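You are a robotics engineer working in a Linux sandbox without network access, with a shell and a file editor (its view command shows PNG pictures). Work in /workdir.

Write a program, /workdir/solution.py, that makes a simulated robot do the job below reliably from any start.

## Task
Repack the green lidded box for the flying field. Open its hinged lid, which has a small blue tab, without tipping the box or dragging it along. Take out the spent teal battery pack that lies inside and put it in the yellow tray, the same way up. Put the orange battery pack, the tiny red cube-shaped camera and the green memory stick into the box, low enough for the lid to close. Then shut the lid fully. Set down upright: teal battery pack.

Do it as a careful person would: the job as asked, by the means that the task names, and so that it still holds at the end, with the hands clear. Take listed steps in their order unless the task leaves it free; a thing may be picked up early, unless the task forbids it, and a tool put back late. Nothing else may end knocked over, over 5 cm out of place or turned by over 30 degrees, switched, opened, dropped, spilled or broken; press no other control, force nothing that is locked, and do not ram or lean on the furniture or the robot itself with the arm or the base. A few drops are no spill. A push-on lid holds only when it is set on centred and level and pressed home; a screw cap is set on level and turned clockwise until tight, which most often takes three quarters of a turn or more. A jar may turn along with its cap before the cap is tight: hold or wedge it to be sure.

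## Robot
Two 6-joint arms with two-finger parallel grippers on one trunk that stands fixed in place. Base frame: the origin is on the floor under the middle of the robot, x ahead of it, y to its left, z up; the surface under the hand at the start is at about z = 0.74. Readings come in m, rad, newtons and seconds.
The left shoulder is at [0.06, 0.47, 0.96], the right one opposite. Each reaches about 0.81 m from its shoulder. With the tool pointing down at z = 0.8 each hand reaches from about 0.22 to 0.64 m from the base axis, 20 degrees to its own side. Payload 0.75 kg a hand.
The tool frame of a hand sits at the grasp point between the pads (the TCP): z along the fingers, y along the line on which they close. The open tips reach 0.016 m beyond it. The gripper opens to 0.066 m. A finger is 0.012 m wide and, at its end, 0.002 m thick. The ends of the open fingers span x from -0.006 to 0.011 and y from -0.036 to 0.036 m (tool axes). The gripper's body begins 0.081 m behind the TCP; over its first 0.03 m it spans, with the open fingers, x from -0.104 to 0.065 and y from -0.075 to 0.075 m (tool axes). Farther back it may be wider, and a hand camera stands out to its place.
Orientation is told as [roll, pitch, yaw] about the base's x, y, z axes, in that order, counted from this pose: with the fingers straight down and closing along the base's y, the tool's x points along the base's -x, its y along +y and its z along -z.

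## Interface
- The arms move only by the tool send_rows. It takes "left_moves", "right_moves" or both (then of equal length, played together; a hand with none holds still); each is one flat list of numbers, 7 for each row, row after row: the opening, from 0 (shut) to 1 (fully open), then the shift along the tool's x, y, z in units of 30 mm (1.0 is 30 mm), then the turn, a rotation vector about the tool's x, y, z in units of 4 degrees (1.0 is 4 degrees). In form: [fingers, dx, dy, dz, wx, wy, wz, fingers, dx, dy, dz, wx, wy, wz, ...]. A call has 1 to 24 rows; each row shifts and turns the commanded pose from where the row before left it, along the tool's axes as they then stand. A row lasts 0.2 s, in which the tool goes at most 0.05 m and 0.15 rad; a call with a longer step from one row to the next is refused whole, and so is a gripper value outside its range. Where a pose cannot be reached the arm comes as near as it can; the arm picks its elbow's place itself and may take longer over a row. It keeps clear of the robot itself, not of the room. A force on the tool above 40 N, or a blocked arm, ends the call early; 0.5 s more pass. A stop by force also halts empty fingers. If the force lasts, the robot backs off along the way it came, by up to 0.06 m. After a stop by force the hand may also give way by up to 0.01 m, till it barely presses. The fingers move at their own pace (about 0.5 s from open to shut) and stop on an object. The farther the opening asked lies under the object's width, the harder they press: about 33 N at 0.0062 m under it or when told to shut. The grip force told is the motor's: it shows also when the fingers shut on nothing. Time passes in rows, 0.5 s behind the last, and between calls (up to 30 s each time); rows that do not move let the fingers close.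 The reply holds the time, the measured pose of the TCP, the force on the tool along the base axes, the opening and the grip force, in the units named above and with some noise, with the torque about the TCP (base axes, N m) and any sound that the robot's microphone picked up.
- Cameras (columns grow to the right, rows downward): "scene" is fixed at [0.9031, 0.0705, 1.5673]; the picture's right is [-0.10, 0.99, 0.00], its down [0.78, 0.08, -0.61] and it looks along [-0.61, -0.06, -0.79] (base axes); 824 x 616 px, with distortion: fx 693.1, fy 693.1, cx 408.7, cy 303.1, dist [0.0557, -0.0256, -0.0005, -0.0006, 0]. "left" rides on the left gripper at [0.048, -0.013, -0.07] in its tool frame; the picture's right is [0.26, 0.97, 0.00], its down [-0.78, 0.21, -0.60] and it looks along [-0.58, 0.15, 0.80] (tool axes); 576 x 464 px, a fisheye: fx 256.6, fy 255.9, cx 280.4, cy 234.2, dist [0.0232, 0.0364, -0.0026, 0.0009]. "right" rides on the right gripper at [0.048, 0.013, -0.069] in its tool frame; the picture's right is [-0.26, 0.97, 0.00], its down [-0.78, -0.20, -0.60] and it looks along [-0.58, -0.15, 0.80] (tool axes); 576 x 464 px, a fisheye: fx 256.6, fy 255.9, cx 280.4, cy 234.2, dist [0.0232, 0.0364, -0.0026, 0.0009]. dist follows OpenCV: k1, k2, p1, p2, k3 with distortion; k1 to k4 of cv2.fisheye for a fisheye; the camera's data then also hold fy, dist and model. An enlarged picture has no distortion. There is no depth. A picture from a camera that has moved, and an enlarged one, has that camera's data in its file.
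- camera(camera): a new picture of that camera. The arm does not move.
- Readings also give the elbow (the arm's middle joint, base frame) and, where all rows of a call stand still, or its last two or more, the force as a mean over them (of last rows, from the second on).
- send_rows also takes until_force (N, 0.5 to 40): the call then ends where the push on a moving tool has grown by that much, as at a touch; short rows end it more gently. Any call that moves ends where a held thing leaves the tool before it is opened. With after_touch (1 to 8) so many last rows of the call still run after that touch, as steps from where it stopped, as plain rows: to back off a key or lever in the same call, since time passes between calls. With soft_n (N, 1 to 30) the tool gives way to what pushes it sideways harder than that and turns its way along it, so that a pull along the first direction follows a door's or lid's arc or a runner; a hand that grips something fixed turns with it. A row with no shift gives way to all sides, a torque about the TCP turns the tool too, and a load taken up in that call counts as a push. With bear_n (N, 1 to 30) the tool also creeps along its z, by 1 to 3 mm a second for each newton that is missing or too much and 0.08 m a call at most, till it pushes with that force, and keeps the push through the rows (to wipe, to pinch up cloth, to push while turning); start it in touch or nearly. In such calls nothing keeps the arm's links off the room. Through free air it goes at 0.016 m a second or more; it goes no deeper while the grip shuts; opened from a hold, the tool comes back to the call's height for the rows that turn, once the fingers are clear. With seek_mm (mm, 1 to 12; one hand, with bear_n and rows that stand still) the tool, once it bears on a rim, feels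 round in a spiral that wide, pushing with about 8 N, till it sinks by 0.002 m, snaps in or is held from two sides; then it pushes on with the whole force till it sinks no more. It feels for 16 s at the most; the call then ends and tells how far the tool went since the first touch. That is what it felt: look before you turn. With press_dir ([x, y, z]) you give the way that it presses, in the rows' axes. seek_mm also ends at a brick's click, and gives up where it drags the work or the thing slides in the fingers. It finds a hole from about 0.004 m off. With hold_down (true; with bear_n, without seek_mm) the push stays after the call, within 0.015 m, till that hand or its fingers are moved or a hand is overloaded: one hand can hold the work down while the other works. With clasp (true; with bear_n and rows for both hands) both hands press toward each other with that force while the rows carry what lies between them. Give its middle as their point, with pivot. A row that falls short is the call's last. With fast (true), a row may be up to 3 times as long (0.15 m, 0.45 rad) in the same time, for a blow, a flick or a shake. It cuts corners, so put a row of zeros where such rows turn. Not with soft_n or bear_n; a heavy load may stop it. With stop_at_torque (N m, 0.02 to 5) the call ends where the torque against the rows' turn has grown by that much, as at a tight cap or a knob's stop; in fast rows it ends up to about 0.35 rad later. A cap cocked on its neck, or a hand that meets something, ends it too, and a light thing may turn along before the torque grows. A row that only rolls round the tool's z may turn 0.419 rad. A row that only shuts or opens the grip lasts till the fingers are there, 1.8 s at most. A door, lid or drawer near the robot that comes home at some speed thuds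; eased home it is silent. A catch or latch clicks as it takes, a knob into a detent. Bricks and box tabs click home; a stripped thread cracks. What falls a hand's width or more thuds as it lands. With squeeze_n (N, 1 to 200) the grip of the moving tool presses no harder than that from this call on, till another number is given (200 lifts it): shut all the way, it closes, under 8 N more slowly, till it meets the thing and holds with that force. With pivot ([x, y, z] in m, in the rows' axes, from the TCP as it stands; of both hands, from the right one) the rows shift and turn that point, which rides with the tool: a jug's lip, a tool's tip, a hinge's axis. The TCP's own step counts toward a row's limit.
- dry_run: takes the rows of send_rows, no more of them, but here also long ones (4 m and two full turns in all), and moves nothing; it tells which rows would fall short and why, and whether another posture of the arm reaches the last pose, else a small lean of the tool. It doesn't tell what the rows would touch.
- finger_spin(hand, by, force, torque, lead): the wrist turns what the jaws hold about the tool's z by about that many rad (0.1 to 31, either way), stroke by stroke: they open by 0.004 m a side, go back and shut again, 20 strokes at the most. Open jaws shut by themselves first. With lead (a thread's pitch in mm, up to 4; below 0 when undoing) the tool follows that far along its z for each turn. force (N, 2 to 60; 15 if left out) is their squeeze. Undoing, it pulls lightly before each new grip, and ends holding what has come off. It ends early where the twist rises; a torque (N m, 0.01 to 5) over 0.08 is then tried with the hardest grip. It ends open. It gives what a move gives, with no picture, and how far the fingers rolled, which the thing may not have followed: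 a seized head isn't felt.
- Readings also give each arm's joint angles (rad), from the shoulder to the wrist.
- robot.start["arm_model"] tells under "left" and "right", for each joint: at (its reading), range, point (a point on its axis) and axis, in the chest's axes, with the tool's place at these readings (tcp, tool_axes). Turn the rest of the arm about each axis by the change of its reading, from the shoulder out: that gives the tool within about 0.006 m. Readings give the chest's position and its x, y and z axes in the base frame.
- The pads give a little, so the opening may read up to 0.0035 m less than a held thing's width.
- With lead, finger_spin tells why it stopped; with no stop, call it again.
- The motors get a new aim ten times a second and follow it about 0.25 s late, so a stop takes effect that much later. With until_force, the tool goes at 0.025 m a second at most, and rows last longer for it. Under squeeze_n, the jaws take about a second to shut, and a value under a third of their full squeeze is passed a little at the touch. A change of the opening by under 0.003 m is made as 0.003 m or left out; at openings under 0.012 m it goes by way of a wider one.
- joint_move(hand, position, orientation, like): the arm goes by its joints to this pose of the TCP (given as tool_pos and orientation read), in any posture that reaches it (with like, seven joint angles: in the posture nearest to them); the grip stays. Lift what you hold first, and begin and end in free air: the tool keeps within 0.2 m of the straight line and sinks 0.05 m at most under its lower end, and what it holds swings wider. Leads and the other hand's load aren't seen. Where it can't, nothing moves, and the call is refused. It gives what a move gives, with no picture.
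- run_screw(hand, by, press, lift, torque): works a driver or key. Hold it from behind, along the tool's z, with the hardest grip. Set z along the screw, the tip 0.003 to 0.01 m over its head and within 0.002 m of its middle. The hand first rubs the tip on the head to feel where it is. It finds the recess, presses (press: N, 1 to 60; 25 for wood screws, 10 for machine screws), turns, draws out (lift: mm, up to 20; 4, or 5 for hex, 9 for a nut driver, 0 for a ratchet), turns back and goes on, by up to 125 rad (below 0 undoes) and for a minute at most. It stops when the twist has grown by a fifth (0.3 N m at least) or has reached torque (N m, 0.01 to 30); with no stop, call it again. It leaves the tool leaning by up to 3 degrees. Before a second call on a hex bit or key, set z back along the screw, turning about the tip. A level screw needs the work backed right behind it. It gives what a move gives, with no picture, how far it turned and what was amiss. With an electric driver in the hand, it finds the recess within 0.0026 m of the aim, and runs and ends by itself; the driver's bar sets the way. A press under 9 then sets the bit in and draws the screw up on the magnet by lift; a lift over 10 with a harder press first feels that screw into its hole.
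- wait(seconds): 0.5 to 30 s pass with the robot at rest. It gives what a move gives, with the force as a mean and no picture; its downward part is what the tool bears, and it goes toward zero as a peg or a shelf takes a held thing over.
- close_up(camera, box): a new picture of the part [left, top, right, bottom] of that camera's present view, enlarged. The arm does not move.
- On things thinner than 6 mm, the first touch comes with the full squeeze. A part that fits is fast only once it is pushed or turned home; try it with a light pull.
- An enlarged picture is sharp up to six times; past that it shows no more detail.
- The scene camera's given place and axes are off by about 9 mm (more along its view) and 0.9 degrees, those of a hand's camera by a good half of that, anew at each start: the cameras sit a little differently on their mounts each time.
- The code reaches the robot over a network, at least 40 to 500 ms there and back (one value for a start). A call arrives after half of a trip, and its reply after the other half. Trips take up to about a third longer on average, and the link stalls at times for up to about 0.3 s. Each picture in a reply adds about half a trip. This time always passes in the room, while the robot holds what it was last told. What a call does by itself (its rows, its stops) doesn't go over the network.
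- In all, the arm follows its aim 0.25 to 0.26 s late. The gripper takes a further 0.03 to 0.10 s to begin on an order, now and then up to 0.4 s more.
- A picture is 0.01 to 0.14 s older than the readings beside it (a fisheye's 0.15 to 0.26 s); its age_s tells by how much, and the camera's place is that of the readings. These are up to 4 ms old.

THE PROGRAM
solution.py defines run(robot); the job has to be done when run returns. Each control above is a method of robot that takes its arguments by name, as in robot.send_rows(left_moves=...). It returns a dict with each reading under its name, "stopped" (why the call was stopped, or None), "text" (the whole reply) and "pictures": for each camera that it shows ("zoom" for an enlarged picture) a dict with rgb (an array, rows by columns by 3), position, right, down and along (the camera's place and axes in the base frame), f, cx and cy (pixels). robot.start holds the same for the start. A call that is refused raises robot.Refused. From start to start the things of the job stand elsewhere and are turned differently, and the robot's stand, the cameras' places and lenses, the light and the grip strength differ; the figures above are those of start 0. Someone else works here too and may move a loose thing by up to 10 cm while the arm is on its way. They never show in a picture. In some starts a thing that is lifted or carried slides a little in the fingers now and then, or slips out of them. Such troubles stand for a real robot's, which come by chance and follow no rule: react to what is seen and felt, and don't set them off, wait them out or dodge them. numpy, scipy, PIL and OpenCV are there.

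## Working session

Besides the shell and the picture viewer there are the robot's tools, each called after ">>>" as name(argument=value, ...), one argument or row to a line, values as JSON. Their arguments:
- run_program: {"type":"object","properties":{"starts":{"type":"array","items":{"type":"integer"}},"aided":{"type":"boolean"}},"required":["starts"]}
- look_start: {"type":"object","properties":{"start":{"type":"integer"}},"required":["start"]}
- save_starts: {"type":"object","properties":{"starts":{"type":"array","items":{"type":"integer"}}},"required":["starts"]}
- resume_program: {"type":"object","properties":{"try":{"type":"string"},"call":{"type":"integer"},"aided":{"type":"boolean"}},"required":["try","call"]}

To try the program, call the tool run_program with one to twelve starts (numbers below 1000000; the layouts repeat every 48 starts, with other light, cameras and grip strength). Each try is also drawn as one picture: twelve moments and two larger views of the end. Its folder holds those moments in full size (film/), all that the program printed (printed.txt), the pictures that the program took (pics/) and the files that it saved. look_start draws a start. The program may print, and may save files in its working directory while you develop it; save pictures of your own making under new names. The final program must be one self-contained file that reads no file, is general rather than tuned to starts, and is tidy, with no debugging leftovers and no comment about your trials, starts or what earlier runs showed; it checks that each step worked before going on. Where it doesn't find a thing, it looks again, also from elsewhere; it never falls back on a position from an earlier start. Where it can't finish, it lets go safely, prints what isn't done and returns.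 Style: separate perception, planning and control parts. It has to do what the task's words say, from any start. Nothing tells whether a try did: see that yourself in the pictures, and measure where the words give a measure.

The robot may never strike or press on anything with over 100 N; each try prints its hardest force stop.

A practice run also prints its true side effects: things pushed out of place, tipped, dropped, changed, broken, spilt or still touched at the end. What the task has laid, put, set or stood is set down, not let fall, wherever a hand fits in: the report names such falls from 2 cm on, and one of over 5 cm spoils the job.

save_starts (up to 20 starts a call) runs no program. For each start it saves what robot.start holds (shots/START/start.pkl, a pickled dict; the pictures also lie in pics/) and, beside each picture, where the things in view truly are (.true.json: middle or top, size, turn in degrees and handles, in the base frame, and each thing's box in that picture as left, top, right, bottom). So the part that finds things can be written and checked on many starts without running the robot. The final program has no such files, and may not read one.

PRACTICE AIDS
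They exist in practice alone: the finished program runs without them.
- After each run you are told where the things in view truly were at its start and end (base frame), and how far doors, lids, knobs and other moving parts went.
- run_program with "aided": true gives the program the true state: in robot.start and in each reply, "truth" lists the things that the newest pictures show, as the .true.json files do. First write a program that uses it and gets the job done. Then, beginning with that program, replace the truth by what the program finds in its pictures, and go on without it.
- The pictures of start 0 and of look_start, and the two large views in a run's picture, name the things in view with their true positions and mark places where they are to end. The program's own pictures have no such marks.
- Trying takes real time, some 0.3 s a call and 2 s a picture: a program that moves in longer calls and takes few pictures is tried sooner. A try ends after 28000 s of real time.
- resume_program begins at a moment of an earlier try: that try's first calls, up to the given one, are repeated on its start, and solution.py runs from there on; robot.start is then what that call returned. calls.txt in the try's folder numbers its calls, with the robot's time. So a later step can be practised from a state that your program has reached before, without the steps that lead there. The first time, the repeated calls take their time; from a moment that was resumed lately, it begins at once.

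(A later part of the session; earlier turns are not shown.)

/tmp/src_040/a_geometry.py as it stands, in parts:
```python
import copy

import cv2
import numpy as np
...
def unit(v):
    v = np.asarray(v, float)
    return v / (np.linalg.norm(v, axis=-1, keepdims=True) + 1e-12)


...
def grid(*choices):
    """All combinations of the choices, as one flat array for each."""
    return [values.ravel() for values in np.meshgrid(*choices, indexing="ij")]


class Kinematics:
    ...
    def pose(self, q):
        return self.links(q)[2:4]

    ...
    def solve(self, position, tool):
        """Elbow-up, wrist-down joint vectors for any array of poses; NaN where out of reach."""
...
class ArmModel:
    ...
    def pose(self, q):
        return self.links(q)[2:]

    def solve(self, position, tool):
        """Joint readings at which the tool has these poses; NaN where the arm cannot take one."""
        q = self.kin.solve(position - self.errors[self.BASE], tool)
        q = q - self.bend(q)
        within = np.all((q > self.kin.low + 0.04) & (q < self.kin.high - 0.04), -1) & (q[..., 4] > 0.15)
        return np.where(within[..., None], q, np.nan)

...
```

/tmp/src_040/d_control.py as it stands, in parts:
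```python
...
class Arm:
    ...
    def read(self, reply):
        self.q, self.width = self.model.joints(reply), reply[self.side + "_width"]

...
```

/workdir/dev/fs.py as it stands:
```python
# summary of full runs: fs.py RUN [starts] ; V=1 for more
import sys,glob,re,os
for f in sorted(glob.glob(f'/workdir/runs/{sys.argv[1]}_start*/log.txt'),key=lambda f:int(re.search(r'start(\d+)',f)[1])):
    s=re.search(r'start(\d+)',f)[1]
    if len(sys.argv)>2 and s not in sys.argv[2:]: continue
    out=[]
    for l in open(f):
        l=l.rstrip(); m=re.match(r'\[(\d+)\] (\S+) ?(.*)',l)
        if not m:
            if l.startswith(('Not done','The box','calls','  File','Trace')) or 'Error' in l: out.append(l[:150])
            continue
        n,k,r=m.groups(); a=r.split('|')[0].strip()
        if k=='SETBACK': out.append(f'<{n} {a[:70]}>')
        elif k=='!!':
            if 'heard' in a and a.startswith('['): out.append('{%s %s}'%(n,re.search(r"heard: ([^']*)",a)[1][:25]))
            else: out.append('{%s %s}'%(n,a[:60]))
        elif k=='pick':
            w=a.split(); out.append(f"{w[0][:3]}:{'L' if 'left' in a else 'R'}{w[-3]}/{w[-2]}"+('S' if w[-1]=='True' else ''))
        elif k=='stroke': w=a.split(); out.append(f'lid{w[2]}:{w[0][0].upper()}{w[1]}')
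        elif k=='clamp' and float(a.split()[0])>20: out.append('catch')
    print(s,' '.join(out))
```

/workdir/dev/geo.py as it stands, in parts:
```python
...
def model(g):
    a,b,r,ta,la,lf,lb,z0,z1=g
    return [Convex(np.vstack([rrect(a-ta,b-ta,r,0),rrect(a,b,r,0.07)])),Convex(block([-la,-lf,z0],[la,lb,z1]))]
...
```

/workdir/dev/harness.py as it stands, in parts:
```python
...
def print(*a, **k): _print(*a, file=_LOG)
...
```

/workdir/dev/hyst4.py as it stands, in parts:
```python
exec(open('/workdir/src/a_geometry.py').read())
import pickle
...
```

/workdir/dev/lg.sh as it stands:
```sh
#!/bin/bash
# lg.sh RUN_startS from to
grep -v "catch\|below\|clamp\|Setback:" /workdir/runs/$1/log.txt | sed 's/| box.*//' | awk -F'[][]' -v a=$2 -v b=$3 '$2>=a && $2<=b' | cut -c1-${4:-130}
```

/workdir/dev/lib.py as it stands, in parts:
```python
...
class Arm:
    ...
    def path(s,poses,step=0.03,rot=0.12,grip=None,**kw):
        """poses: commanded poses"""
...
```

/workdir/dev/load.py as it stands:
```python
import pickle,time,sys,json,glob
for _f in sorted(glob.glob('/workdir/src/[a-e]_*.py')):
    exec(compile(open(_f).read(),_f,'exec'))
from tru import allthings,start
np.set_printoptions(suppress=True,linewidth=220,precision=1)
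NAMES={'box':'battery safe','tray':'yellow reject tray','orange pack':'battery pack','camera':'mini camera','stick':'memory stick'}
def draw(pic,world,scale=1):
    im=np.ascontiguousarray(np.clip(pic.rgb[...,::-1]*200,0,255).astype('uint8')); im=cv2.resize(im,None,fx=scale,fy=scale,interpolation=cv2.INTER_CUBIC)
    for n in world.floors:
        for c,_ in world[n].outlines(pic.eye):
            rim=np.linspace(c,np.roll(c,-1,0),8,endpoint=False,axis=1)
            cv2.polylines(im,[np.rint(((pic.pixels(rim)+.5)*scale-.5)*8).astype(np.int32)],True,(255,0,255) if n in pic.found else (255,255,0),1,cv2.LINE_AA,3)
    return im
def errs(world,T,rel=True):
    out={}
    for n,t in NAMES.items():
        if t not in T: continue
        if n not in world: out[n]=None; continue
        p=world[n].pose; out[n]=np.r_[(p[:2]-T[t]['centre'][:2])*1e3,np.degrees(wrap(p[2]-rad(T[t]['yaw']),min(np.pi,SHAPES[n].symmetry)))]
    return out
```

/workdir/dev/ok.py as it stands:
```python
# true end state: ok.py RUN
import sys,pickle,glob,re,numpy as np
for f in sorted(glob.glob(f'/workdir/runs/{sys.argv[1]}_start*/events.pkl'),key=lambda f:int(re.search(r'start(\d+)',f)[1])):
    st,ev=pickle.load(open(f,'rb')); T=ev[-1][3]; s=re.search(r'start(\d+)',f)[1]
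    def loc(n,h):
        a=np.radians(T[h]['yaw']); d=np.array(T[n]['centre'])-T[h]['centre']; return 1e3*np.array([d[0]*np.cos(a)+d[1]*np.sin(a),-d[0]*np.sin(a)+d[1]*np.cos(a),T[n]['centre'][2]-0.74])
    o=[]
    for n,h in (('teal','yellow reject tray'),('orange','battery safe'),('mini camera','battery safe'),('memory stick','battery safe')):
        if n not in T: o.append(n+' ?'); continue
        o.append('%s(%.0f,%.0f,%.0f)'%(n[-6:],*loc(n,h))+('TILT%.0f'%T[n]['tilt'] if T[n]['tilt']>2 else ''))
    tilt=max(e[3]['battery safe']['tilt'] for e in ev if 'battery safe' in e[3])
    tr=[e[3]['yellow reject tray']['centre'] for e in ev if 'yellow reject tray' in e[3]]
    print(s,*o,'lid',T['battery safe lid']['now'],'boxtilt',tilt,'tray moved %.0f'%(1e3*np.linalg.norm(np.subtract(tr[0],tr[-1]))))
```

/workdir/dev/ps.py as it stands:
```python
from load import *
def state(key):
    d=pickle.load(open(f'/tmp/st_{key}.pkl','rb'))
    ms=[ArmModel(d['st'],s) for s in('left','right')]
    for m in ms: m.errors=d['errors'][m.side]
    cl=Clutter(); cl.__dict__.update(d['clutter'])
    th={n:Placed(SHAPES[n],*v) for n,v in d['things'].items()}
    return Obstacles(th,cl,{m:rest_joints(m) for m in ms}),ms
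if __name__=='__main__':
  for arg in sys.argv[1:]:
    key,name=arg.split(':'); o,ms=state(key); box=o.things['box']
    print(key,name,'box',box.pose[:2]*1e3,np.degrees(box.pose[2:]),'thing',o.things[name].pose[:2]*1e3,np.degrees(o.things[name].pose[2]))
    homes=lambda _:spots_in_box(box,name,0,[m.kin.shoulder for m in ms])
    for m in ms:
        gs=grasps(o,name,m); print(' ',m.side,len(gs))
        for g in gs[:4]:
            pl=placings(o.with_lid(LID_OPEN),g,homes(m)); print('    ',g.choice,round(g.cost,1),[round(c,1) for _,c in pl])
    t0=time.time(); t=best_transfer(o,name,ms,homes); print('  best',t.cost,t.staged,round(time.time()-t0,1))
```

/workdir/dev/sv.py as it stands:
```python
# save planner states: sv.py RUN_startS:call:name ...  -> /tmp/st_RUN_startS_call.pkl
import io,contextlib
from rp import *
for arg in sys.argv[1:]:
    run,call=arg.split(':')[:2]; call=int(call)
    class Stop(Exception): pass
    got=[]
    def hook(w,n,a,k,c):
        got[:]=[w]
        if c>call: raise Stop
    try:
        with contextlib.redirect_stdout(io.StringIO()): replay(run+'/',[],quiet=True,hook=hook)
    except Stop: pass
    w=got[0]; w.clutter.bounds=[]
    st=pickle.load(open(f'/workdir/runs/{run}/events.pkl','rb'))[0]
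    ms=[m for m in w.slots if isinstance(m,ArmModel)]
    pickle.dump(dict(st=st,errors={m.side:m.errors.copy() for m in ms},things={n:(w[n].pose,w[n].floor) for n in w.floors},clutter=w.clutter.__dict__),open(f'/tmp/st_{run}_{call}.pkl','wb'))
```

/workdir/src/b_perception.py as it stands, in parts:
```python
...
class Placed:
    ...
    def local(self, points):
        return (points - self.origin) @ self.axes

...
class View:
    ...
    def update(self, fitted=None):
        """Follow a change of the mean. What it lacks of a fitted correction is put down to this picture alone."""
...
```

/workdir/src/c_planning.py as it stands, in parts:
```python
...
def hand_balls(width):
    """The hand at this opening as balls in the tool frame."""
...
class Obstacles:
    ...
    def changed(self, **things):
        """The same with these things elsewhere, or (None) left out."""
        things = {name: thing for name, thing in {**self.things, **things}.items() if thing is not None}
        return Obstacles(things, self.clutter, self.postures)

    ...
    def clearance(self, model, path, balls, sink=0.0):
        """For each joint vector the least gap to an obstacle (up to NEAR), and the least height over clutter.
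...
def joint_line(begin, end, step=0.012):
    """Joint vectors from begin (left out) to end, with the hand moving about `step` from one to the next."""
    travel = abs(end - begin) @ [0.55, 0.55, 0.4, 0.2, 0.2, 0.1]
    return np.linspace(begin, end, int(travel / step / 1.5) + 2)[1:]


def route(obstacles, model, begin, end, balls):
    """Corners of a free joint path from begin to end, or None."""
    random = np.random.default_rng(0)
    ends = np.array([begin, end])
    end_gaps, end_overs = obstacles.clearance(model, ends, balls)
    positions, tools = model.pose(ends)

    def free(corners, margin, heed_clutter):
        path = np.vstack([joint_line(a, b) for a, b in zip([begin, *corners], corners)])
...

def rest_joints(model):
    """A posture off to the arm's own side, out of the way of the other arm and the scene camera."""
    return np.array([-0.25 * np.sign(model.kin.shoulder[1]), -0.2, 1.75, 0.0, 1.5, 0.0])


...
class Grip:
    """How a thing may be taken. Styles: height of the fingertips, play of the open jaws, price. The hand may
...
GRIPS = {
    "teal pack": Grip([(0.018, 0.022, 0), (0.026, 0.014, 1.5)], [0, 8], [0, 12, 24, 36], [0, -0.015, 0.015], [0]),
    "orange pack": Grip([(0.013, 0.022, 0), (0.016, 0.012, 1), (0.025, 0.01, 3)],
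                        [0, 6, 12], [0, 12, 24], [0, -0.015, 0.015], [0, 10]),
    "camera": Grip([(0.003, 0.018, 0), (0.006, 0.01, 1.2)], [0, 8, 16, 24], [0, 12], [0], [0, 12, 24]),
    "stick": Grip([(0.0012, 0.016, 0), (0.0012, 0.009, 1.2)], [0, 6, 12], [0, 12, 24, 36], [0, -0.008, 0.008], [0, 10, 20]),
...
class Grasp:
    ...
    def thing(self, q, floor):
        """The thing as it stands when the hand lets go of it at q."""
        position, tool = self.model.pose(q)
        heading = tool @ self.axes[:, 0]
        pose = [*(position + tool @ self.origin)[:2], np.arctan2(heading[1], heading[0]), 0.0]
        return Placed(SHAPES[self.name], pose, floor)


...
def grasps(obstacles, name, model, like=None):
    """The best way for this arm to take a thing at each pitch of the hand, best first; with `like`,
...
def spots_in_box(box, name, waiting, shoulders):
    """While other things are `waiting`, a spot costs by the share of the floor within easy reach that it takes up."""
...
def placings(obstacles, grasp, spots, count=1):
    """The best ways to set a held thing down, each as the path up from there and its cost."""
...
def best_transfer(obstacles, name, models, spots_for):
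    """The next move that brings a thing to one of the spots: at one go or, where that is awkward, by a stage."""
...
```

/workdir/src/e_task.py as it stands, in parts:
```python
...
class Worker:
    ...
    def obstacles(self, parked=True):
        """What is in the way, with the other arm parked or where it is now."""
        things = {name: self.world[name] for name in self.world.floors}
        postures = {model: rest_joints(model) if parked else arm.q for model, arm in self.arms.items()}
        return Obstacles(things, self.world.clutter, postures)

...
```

```bash
cd /workdir; export OMP_NUM_THREADS=1; sed -i "s/    print(s,' '.join(out))/    print(s,re.sub(r'(<\\\\d+ ([^>]*)>)( <\\\\d+ \\\\2>)+',r'\\\\1xN',' '.join(out)).replace('The box is repacked and shut.','OK').replace('; the commanded pose','')[:700])/" dev/fs.py; tail -1 dev/fs.py; for r in 042 043; do python dev/fs.py $r; python dev/ok.py $r; done
```

```text
    print(s,re.sub(r'(<\d+ ([^>]*)>)( <\d+ \2>)+',r'\1xN',' '.join(out)).replace('The box is repacked and shut.','OK').replace('; the commanded pose','')[:700])
32 catch lid58:R2.9 lid105:R1.2 tea:R0.7/0.9 ora:R1.7/6.9 cam:R2.4/4.5 <152 the camera does not lie as planned> cam:L0.0/2.6S cam:R0.2/2.3 sti:R3.0/4.3 lid58:L1.5 lid0:R3.0 {269 click} OK calls 277 real 749 sim 490.1 box [-1.  6.  0.] y3 t0 lid -0.0
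33 catch lid58:R2.8 lid105:R1.4 tea:R0.7/0.7 ora:R0.6/6.8 cam:L1.0/7.8 sti:R2.5/3.5 lid58:L0.7 lid0:L1.8 {230 click} OK calls 239 real 716 sim 467.9 box [-3.  6.  0.] y2 t0 lid -0.0
34 catch lid58:R2.4 lid105:R1.2 tea:R0.5/0.7 ora:R1.7/6.3 cam:R2.8/6.2 sti:R0.1/1.8 lid58:L0.8 lid0:L3.0 {255 click} OK calls 264 real 761 sim 519.9 box [-5.  7.  0.] y3 t0 lid -0.0
35 catch lid58:R2.2 lid105:R2.1 tea:R3.3/3.8 ora:R1.0/8.5 cam:R4.6/9.2 sti:L0.0/3.1S sti:R1.2/2.8 lid58:L0.5 lid0:L2.2 {258 click} OK calls 268 real 759 sim 503.6 box [-5.  6.  0.] y3 t0 lid -0.0
36 catch lid58:R2.7 lid105:L4.7 tea:L0.2/5.5S tea:R3.7/3.7 ora:L51.7/54.7 cam:L0.8/3.3 <186 the camera is not where it was> cam:L0.6/2.7 sti:L1.7/2.1 lid58:L0.8 lid0:L0.9 {265 click} OK calls 276 real 858 sim 591.5 box [-4.  5.  0.] y3 t0 lid -0.0
37 catch lid58:R4.4 lid105:R3.1 tea:R4.5/4.9 ora:R2.2/12.0 <121 the orange pack does not lie as planned> ora:R2.4/11.9 cam:R4.5/13.5 sti:L0.0/19.8S sti:R10.9/19.2 <238 the stick is not where it was set down> lid58:L2.1 lid0:L14.6 {260 click} OK calls 271 real 838 sim 566.5 box [-4.  6.  0.] y3 t0 lid -0.0
38 catch lid58:R2.2 lid105:R1.2 tea:R0.2/0.5 ora:R0.0/5.9 cam:L0.1/5.4S cam:R0.4/3.2 sti:R0.6/2.6 lid58:L0.7 lid0:L2.9 {235 click} OK calls 244 real 717 sim 466.7 box [-3.  5.  0.] y2 t0 lid -0.0
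39 catch lid58:R4.4 lid105:L4.7 tea:L0.5/1.8S tea:R0.0/0.3 ora:L2.2/6.0 cam:L51.6/53.6 sti:L0.4/0.9 <212 the stick is not where it was> sti:L0.0/0.9 lid58:L0.5 lid0:L1.3 {263 click} OK calls 274 real 828 sim 561.8 box [0. 5. 0.] y2 t0 lid -0.0
40 catch lid58:R2.2 lid105:R0.9 tea:R0.0/0.0 ora:R5.0/9.0 <111 the orange pack does not lie as planned> ora:R5.9/9.8 cam:R1.7/2.5 <140 no free way for the right arm> cam:R1.7/2.5 <141 no free way for the right arm> cam:R1.7/2.5 <142 no free way for the right arm> cam:R1.7/2.5 <143 no free way for the right arm> cam:R1.7/2.5 <144 no free way for the right arm> cam:R1.7/2.5 <145 no free way for the right arm> cam:R1.7/2.5 <146 no free way for the right arm> cam:R1.7/2.5 <147 no free way for the right arm> cam:R1.7/2.5 <148 no free way for the right arm> Not done: putting the camera in the box; putting the stick in the box; checking the contents; shutting the lid calls 151 real 478 sim 297.5 box [
41 catch lid58:R3.0 lid105:R1.8 tea:R2.5/3.2 {98 stopped in row 13 (right hand): the held thing left the tool} <98 the right arm was stopped> tea:R1.2/1.9 ora:R2.8/9.4 cam:L0.0/6.8S cam:R0.2/5.8 sti:R1.2/3.8 lid58:L0.8 lid0:L5.1 {268 click} OK calls 277 real 804 sim 533.8 box [-3.  9.  0.] y3 t0 lid -0.0
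42 catch lid58:R2.1 lid105:R1.2 tea:R0.1/0.2 ora:R0.0/4.5 cam:L0.0/4.0S cam:R0.4/2.4 <187 no free way for the right arm> cam:R0.4/2.4 <188 no free way for the right arm> cam:R0.4/2.4 <189 no free way for the right arm> cam:R0.4/2.4 <190 no free way for the right arm> cam:R0.4/2.4 <191 no free way for the right arm> cam:R0.4/2.4 <192 no free way for the right arm> cam:R0.4/2.4 <193 no free way for the right arm> cam:R0.4/2.4 <194 no free way for the right arm> Not done: putting the camera in the box; putting the stick in the box; checking the contents; shutting the lid calls 196 real 556 sim 352.6 box [-4.  2.  0.] y2 t0 lid 107.3
43 catch lid58:R2.3 lid105:R1.0 tea:R0.0/0.1 ora:R1.8/5.8 cam:R7.7/8.8 sti:R6.0/6.1 lid58:L1.0 lid0:R2.1 {222 click} OK calls 231 real 726 sim 458.0 box [-5.  7.  0.] y3 t0 lid -0.0
32 teal(1,-1,26) orange(61,16,23) camera(-69,-21,13)  stick(19,-37,8) lid -0.0 boxtilt 1 tray moved 2
33 teal(2,1,26) orange(61,16,23) camera(-27,-17,13)  stick(-76,39,8) lid -0.0 boxtilt 1 tray moved 1
34 teal(-5,3,26) orange(59,18,23) camera(-40,-42,13)  stick(-11,20,8) lid -0.0 boxtilt 1 tray moved 0
35 teal(-0,-1,26) orange(29,20,23) camera(-49,58,13)  stick(-51,-7,8) lid -0.0 boxtilt 1 tray moved 1
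36 teal(-1,3,26) orange(61,1,23) camera(-14,34,13)  stick(-48,-20,8) lid -0.0 boxtilt 1 tray moved 2
37 teal(4,-3,26) orange(12,16,23) camera(-39,-18,13)  stick(-57,47,8) lid -0.0 boxtilt 1 tray moved 0
38 teal(0,-1,26) orange(-62,-16,23) camera(36,-19,13)  stick(-0,25,8) lid -0.0 boxtilt 1 tray moved 0
39 teal(0,-1,26) orange(31,-0,23) camera(-47,32,13)  stick(-63,-20,8) lid -0.0 boxtilt 1 tray moved 0
40 teal(0,-0,26) orange(-59,22,23) camera(-63,223,9)  stick(-148,158,4) lid 105.9 boxtilt 1 tray moved 0
41 teal(2,-1,26) orange(47,18,23) camera(-29,37,13)  stick(-83,-18,8) lid -0.0 boxtilt 1 tray moved 0
42 teal(1,-2,26) orange(-63,-16,23) camera(-192,135,9)  stick(-199,35,4) lid 107.3 boxtilt 1 tray moved 1
43 teal(-0,1,26) orange(-56,-16,23) camera(76,-38,13)  stick(33,23,8) lid -0.0 boxtilt 1 tray moved 0
44 catch lid58:R2.0 lid105:R1.0 tea:R0.1/0.3 {99 stopped in row 10 (right hand): the held thing left the tool} <99 the right arm was stopped> tea:R0.1/0.3 ora:R0.0/4.4 <133 the orange pack is not where it was> ora:R2.6/7.0 {149 stopped in row 8 (right hand): the held thing left the tool;} <149 the right arm was stopped> ora:R0.0/4.4 cam:R1.5/3.0 sti:R0.1/1.0 lid58:L6.4 lid0:R1.9 {259 click} OK calls 268 real 896 sim 605.9 box [2. 3. 0.] y2 t0 lid -0.0
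45 catch lid58:R3.0 lid105:R1.2 tea:R0.7/0.9 ora:R0.1/7.0 cam:L5.1/11.5S cam:R0.2/2.9 sti:R1.4/3.1 lid58:L0.7 lid0:L2.0 {260 click} OK calls 269 real 847 sim 562.7 box [-3.  6.  0.] y3 t0 lid -0.0
46 catch lid58:R2.3 lid105:R1.9 tea:R3.0/3.8 ora:R28.6/35.8 <123 the orange pack does not lie as planned> ora:R21.5/28.1 <126 the orange pack does not lie as planned> ora:R14.6/24.5 cam:L0.2/6.8S <163 the camera does not lie as planned> cam:R4.6/10.3 sti:R1.4/4.6 {206 stopped in row 12 (right hand): the held thing left the tool} <206 the right arm was stopped> sti:R0.4/3.4 lid58:L1.1 lid0:L6.2 {260 click} OK calls 270 real 911 sim 625.1 box [-6.  8.  0.] y1 t0 lid -0.0
47 catch lid58:R2.8 lid105:R1.1 tea:R0.2/0.8 <93 the teal pack is not where it was> tea:R0.2/0.5 ora:R0.8/6.3 cam:L0.2/3.6S cam:R0.4/2.5 sti:R0.5/1.2 lid58:L0.7 lid0:R3.0 {255 click} OK calls 263 real 730 sim 479.9 box [-5.  3.  0.] y2 t0 lid -0.0
44 teal(1,-1,26) orange(-60,-19,21)TILT90 camera(77,-17,13)  stick(30,19,8) lid -0.0 boxtilt 1 tray moved 5
45 teal(1,-1,26) orange(-55,-14,23) camera(60,32,13)  stick(20,-17,8) lid -0.0 boxtilt 1 tray moved 0
46 teal(-2,0,26) orange(-29,38,23) camera(34,3,13)  stick(-35,-17,8)TILT180 lid -0.0 boxtilt 0 tray moved 1
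47 teal(3,1,26) orange(-60,-19,23) camera(23,35,13)  stick(-3,-16,8) lid -0.0 boxtilt 1 tray moved 0
```

```bash
cd /workdir/dev; export OMP_NUM_THREADS=1; python - <<'EOF'
s=open('sv.py').read()
s=s.replace("        got[:]=[w]\n        if c>call: raise Stop\n","        got[:]=[w]\n        if c>call: raise Stop\n        if n=='observe' and len(a)>2: Q[a[1].side]=a[2]\n")
s=s.replace("    got=[]\n","    got=[]; Q={}\n").replace("dict(st=st,","dict(st=st,Q=Q,")
open('sv.py','w').write(s)
EOF
(python sv.py 042_start40:139 &) ; python sv.py 042_start42:186; ./lg.sh 042_start40 128 142; ./lg.sh 042_start42 172 188; cat > rt.py <<'EOF'
from ps import *
np.set_printoptions(precision=2)
for key in sys.argv[1:]:
    o,ms=state(key); Q=pickle.load(open(f'/tmp/st_{key}.pkl','rb'))['Q']; box=o.things['box']
    t=best_transfer(o,'camera',ms,lambda _:spots_in_box(box,'camera',1,[m.kin.shoulder for m in ms])); g=t.grasp
    m=g.model; b=np.vstack([hand_balls(0.046),hand_balls(g.opening)])
    for begin in (Q[m.side],rest_joints(m)):
        print(key,m.side,g.choice,'begin',begin,m.pose(begin)[0],'end',g.path[-1],m.pose(g.path[-1])[0],o.clearance(m,np.array([begin,g.path[-1]]),b))
        t0=time.time(); r=route(o,m,begin,g.path[-1],b); print(r and len(r),time.time()-t0)
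EOF
python rt.py 042_start40_139 042_start42_186
```

```text
[132] touch [-0.1  0.9  1.6] 35.7 
[133] touch [0.1 1.3 3.3] 35.7 
[134] touch [0.9 2.3 6.2] 35.3 
[139] see right  box(-3,10,0)lid104.6/105.9 tra(-1,7,1) ora(-3,8,0) tea(-3,7,1)
[139] pick camera right [  0 -30  -8 -12   0   0] 1.7 2.5 False 
[140] SETBACK no free way for the right arm  
[140] pick camera right [  0 -30  -8 -12   0   0] 1.7 2.5 False 
[141] SETBACK no free way for the right arm  
[141] pick camera right [  0 -30  -8 -12   0   0] 1.7 2.5 False 
[142] SETBACK no free way for the right arm  
[142] pick camera right [  0 -30  -8 -12   0   0] 1.7 2.5 False 
[174] see left  box(-2,-4,-1)lid106.6/107.3 tra(-2,-2,-1) sti(-8,-7,-1)
[174] placing 0.4 0.74 
[177] touch [-0.4  1.4 -1. ] 17.9 
[178] touch [-0.1  1.1  1.9] 17.9 
[179] touch [ 0.5 -0.3  4.8] 17.9 
[184] see left  box(-2,-4,-1)lid106.6/107.3 tra(-2,-1,-1) cam(-2,-2,1)
[186] pick camera right [180   0   8   0   0   0] 0.4 2.4 False 
[187] SETBACK no free way for the right arm  
[187] pick camera right [180   0   8   0   0   0] 0.4 2.4 False 
[188] SETBACK no free way for the right arm  
[188] pick camera right [180   0   8   0   0   0] 0.4 2.4 False 
042_start40_139 right [  0 -30  -8 -12   0   0] begin [0.73 0.35 1.74 0.22 1.02 2.18] [ 0.35 -0.15  0.88] end [ 1.2   0.76  1.33 -0.53  0.68  0.72] [0.33 0.07 0.82] (array([0.04, 0.01]), array([1., 1.]))
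None 2.519561767578125
042_start40_139 right [  0 -30  -8 -12   0   0] begin [ 0.25 -0.2   1.75  0.    1.5   0.  ] [ 0.37 -0.38  1.08] end [ 1.2   0.76  1.33 -0.53  0.68  0.72] [0.33 0.07 0.82] (array([0.04, 0.01]), array([1., 1.]))
None 2.343090057373047
042_start42_186 right [180   0   8   0   0   0] begin [0.83 0.58 1.37 0.01 1.14 0.75] [ 0.4  -0.11  0.87] end [ 1.18  0.75  1.24  0.14  1.04 -2.61] [0.25 0.03 0.82] (array([0.04, 0.01]), array([1., 1.]))
None 1.9802284240722656
042_start42_186 right [180   0   8   0   0   0] begin [ 0.25 -0.2   1.75  0.    1.5   0.  ] [ 0.37 -0.4   1.07] end [ 1.18  0.75  1.24  0.14  1.04 -2.61] [0.25 0.03 0.82] (array([0.04, 0.01]), array([1., 1.]))
None 1.9954922199249268
```

```bash
cd /workdir/dev; export OMP_NUM_THREADS=1; python cm.py 041_start22:150 042_start36:140 042_start39:172 043_start46:116,123,126
```

```text
(no output)
```

View /workdir/v/a.png

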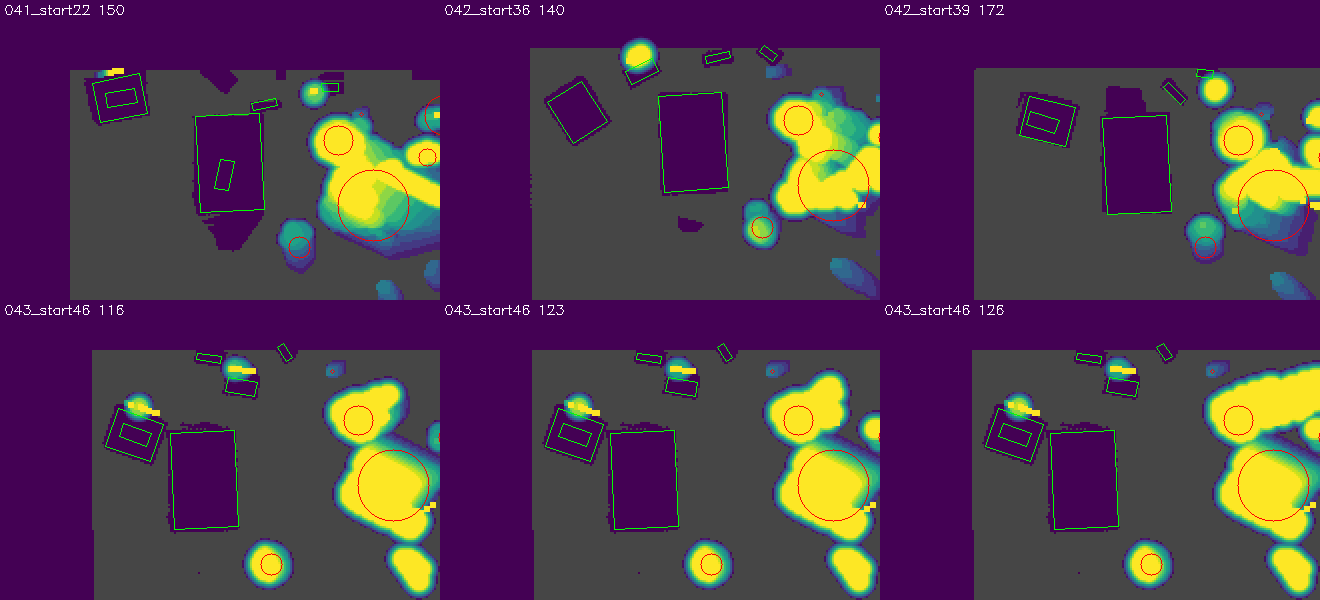

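```bash
cd /workdir/dev; export OMP_NUM_THREADS=1; cat > rt2.py <<'EOF'
from ps import *
np.set_printoptions(precision=3)
for key in sys.argv[1:]:
    o,ms=state(key); box=o.things['box']
    t=best_transfer(o,'camera',ms,lambda _:spots_in_box(box,'camera',1,[m.kin.shoulder for m in ms])); g=t.grasp
    m=g.model; b=np.vstack([hand_balls(0.046),hand_balls(g.opening)])
    p,tool=m.pose(g.path[-1])
    print(key,o.clearance(m,g.path,b)[0])
    for d in (Z,unit((m.kin.shoulder-p)*[1,1,0]),-tool[:,2],-X,Y):
        q=m.solve(p+np.arange(0,0.25,0.02)[:,None]*d,tool); q=q[np.isfinite(q).all(1)]; print(d,o.clearance(m,q,b)[0])
EOF
python rt2.py 042_start40_139 042_start42_186
```

```text
042_start40_139 [0.002 0.008 0.012 0.012 0.013 0.011]
[0. 0. 1.] [0.011 0.006 0.    0.    0.008 0.011 0.016 0.03  0.04  0.04  0.04  0.04  0.04 ]
[-0.447 -0.895  0.   ] [ 0.011 -0.007 -0.013 -0.013 -0.01  -0.011 -0.016 -0.009 -0.002  0.008  0.002 -0.004 -0.007]
[-0.435 -0.274  0.858] [ 0.011  0.001 -0.008 -0.012 -0.009  0.007  0.006  0.01   0.018  0.026  0.034  0.04   0.04 ]
[-1. -0. -0.] [ 0.011  0.011  0.011  0.01   0.008 -0.004 -0.007 -0.007 -0.007 -0.007 -0.007 -0.007 -0.025]
[0. 1. 0.] [0.011 0.03  0.038 0.04  0.04 ]
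042_start42_186 [0.001 0.007 0.011 0.018 0.015 0.013]
[0. 0. 1.] [0.013 0.009 0.007 0.005 0.007 0.019 0.037 0.04  0.04  0.04  0.04  0.04  0.04 ]
[-0.352 -0.936  0.   ] [ 0.013  0.013  0.022  0.019  0.013  0.007  0.    -0.004 -0.005 -0.005 -0.005 -0.005 -0.005]
[ 0.071 -0.12   0.99 ] [0.013 0.007 0.003 0.001 0.002 0.016 0.034 0.04  0.04  0.04  0.04  0.04  0.04 ]
[-1. -0. -0.] [ 0.013  0.021  0.002 -0.005 -0.005 -0.005 -0.005 -0.005 -0.005 -0.018 -0.018 -0.018 -0.018]
[0. 1. 0.] [0.013 0.023 0.017 0.017 0.027]
```

```bash
cd /workdir; python - <<'EOF'
p='src/c_planning.py'; s=open(p).read()
a=s.index('def route('); b=s.index('def rest_joints')
s=s[:a]+'''def exits(model, q):
    """Ways out of a tight place, each as its corners from q on: a step aside, then one up and back."""
    position, tool = model.pose(q)
    inward = unit((model.kin.shoulder - position) * [1, 1, 0])
    ways = []
    for aside in 0.05 * np.array([0 * Z, -tool[:, 2], X, -X, Y, -Y]):
        for height, back in zip(*grid([0.0, 0.05, 0.12, 0.2], [0.0, 0.12])):
            steps = [step for step in (aside, height * Z + back * inward) if step.any()]
            corners = model.solve(position + np.cumsum([0 * Z, *steps], 0), tool)[1:]
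            if np.all(abs(corners - q) < 1.2):
                ways.append([tuple(corner) for corner in (q, *corners)])
    return ways


def route(obstacles, model, begin, end, balls):
    """Corners of a free joint path from begin to end, or None. Near its ends it may be as tight as they are."""
    random = np.random.default_rng(0)
    ends = np.array([begin, end])
    positions, (end_gaps, end_overs) = model.pose(ends)[0], obstacles.clearance(model, ends, balls)

    @functools.cache
    def room(a, b):
        """The least gap on a leg, and whether it stays clear of clutter."""
        path = joint_line(np.array(a), np.array(b))
        gap, over = obstacles.clearance(model, path, balls)
        away = 0.25 * np.linalg.norm(model.pose(path)[0][:, None] - positions, axis=2)
        gap = np.where(gap > (end_gaps - 0.003 + away).min(1), 1.0, gap)
        return gap.min(), np.all(over > np.minimum(0.01, (end_overs - 0.01 + away).min(1)))

    def free(corners, margin, heed_clutter):
        rooms = (room(a, b) for a, b in zip(corners, corners[1:]))
        return all(gap > margin and (clear or not heed_clutter) for gap, clear in rooms)

    def length(corners):
        return np.linalg.norm(np.diff(corners, axis=0) * [3, 3, 2, 1, 1, 0.5], axis=1).sum() + 0.1 * len(corners)

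    def detour(first, last):
        middle = first + random.uniform(0, 1, 6) * np.subtract(last, first) + random.normal(0, 0.25, 6) * [1, 1, 1, 0, 1, 0]
        return tuple(np.clip(middle, np.maximum(model.kin.low, [-9, -9, -9, -9, 0.2, -9]) + 0.1, model.kin.high - 0.1))

    if free([tuple(begin), tuple(end)], 0.025, True):
        return [end]
    ways = [exits(model, q) for q in ends]
    for demands in ((0.025, True), (0.012, True), (0.012, False), (0.005, False)):
        firsts, lasts = ([way for way in own if free(way, *demands)] for own in ways)
        pairs = [(first, last[::-1]) for first in firsts for last in lasts]
        options = [first + last for first, last in pairs]
        options += [first + [detour(first[-1], last[0])] + last for first, last in pairs[::len(pairs) // 200 + 1]]
        options.sort(key=length)
        for corners in (options[i] for i in np.unique(np.geomspace(1, len(options), 120).astype(int) - 1)):
            if free(corners, *demands):
                return np.array(corners[1:])
    return None


'''+s[b:]
open(p,'w').write(s)
p='src/a_geometry.py'; s=open(p).read()
s=s.replace("import copy\n","import copy\nimport functools\n")
open(p,'w').write(s)
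EOF
cd dev; export OMP_NUM_THREADS=1; sed -i 's/print(r and len(r),/print(None if r is None else (len(r),m.pose(np.array(r))[0].tolist().__len__(),m.pose(np.array(r))[0].round(2).tolist()),/' rt.py; python rt.py 042_start40_139 042_start42_186 | grep -v begin
cat > pc.py <<'EOF'
from ps import *
o,ms=state('041_start25_179'); box=o.things['box']; name='stick'; m=ms[1]
print({n:(box.local(t.origin)*1e3,np.degrees(t.pose[2])) for n,t in o.things.items()})
sp=spots_in_box(box,name,0,[m.kin.shoulder for m in ms])
for label,oo in (('all',o),('no cam',o.changed(camera=None)),('no orange',o.changed(**{'orange pack':None})),('empty',o.changed(camera=None,**{'orange pack':None}))):
  for g in grasps(o,name,m):
    if g.choice[0]==0 or 1:
        pl=placings(oo,g,sp)
        if pl: print(label,g.choice[:4],round(pl[0][1],1),box.local(g.thing(pl[0][0][0],sp.floor).origin)[:2]*1e3)
EOF
python pc.py | awk '{k=$1$2; if(c[k]++<12)print}' | cut -c1-400 | head -40
```

```text
(5, 5, [[0.3, -0.15, 0.88], [0.3, -0.15, 1.0], [0.27, 0.01, 1.02], [0.33, 0.12, 0.82], [0.33, 0.07, 0.82]]) 0.2774844169616699
(3, 3, [[0.27, 0.01, 1.02], [0.33, 0.12, 0.82], [0.33, 0.07, 0.82]]) 0.28899669647216797
(4, 4, [[0.4, -0.11, 0.92], [0.32, -0.2, 0.97], [0.16, 0.11, 1.01], [0.25, 0.03, 0.82]]) 0.20509958267211914
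(3, 3, [[0.21, -0.03, 0.94], [0.25, 0.08, 0.82], [0.25, 0.03, 0.82]]) 0.42894887924194336
{'box': (array([0., 0., 0.]), np.float64(1.2353451584715196)), 'tray': (array([ -67.1, -223.4,    0. ]), np.float64(-21.38951774446962)), 'stick': (array([-311.9,  -16.7,    0. ]), np.float64(19.442097277888674)), 'teal pack': (array([ -67.6, -225.9,    2. ]), np.float64(-24.017197591230286)), 'orange pack': (array([14.2, -0.8,  4. ]), np.float64(12.26569523721163)), 'camera': (array([-60.1,   1.2
no cam [180.   0.   0.   0.] 10.6 [-60. -18.]
no cam [0. 0. 0. 0.] 9.4 [-60.  -0.]
no cam [  0. -10.   0.   0.] 11.0 [-75. -18.]
no cam [ 0. 10.  0.  0.] 7.8 [-60.  -0.]
no cam [180.  10.   0.   0.] 11.7 [-75. -18.]
no cam [180.  20.   0.   0.] 11.7 [-75. -18.]
no cam [ 0. 20.  0.  0.] 6.8 [-60.  18.]
no cam [  0. -20.   0.   0.] 11.1 [-75. -18.]
no cam [180.  30.   0. -12.] 12.6 [-75. -18.]
no cam [  0. -30.   0.   0.] 14.2 [-75. -18.]
no cam [ 0. 30.  0.  0.] 4.7 [-60.  -0.]
no cam [180. -10.   6.  24.] 4.7 [-60. -18.]
no orange [ 0. 10.  0.  0.] 11.6 [-15. -18.]
no orange [180.  20.   0.   0.] 9.3 [ 0. 36.]
no orange [ 0. 20.  0.  0.] 9.7 [-15. -18.]
no orange [  0. -20.   0.   0.] 9.1 [ 0. 36.]
no orange [180.  30.   0. -12.] 8.4 [ 0. 36.]
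no orange [  0. -30.   0.   0.] 9.1 [-15.   0.]
no orange [180.  40.   6. -12.] 6.8 [-0. 18.]
no orange [180.  50.   0. -24.] 11.7 [-15.   0.]
no orange [180. -10.   6.  24.] 9.3 [-15. -18.]
no orange [180. -20.   6.  36.] 9.3 [-15. -18.]
no orange [ 0. 40.  6. 12.] 10.0 [-15.  -0.]
no orange [  0. -50.  12.  36.] 10.5 [-15.   0.]
empty [180.   0.   0.   0.] 7.1 [-45. -18.]
empty [0. 0. 0. 0.] 7.8 [-45. -18.]
empty [  0. -10.   0.   0.] 11.0 [-75. -18.]
empty [ 0. 10.  0.  0.] 6.0 [-30.   0.]
empty [180.  10.   0.   0.] 11.7 [-75. -18.]
empty [180.  20.   0.   0.] 9.3 [ 0. 36.]
empty [ 0. 20.  0.  0.] 4.3 [-30. -18.]
empty [  0. -20.   0.   0.] 9.1 [ 0. 36.]
empty [180.  30.   0. -12.] 8.4 [ 0. 36.]
empty [  0. -30.   0.   0.] 9.0 [-15.   0.]
empty [ 0. 30.  0.  0.] 3.8 [-45. -18.]
empty [180.  40.   6. -12.] 6.8 [-0. 18.]
empty [180.  50.   0. -24.] 11.7 [-15.   0.]
empty [  0. -40.   6.   0.] 8.3 [-30.  36.]
empty [180. -10.   6.  24.] 4.1 [-45. -18.]
```

```bash
cd /workdir/dev; export OMP_NUM_THREADS=1; python sv.py 041_start3:12; cat > wg.py <<'EOF'
from ps import *
GRIPS.update({
 "orange pack": Grip([(0.016, 0.012, 1), (0.025, 0.01, 3)],[0,6,12,18,24], [0, 12, 24,36], [0, -0.015, 0.015,-0.026,0.026], [0, 10]),
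 "camera": Grip([(0.003, 0.018, 0), (0.006, 0.01, 1.2)], [0, 8, 16, 24,32], [0, 12,24,36,45], [0], [0, 12, 24]),
 "stick": Grip([(0.0012, 0.016, 0), (0.0012, 0.009, 1.2)], [0, 6, 12,18], [0, 12, 24, 36,48,56], [0, -0.008, 0.008,-0.014,0.014], [0, 10, 20])})
for key,name in (('041_start3_139','orange pack'),('041_start3_12','orange pack'),('041_start24_178','stick'),('041_start28_171','camera')):
    o,ms=state(key); t0=time.time()
    print(key,[(m.side,[(g.choice.tolist(),round(g.cost,1)) for g in grasps(o,name,m)[:3]]) for m in ms],round(time.time()-t0,1))
EOF
python wg.py; python - <<'EOF'
import cv2,glob,numpy as np
f=sorted(glob.glob('/workdir/runs/041_start3/pics/*.png')); print([x.split('/')[-1] for x in f][:12])
a=cv2.imread('/workdir/runs/041_start3/film/'+sorted(__import__('os').listdir('/workdir/runs/041_start3/film'))[0])
b=[cv2.imread(x) for x in f if 'scene' not in x][2:4]
cv2.imwrite('/workdir/v/a.png',np.hstack([cv2.resize(x,(int(x.shape[1]*464/x.shape[0]),464)) for x in [a]+b]))
EOF
```

```text
041_start3_139 [('left', []), ('right', [])] 0.2
041_start3_12 [('left', []), ('right', [])] 0.2
041_start24_178 [('left', [([0.0, -50.0, -18.0, -12.0, -0.014, 1.0], np.float64(8.8)), ([180.0, -40.0, -12.0, -24.0, -0.014, 1.0], np.float64(11.5)), ([0.0, 40.0, -18.0, 56.0, -0.014, 0.0], np.float64(16.5))]), ('right', [])] 0.2
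041_start28_171 [('left', []), ('right', [])] 0.7
['000_left.png', '000_right.png', '000_scene.png', '007_left.png', '011_left.png', '018_right.png', '021_right.png', '028_left.png', '033_left.png', '042_left.png', '052_left.png', '057_right.png']
```

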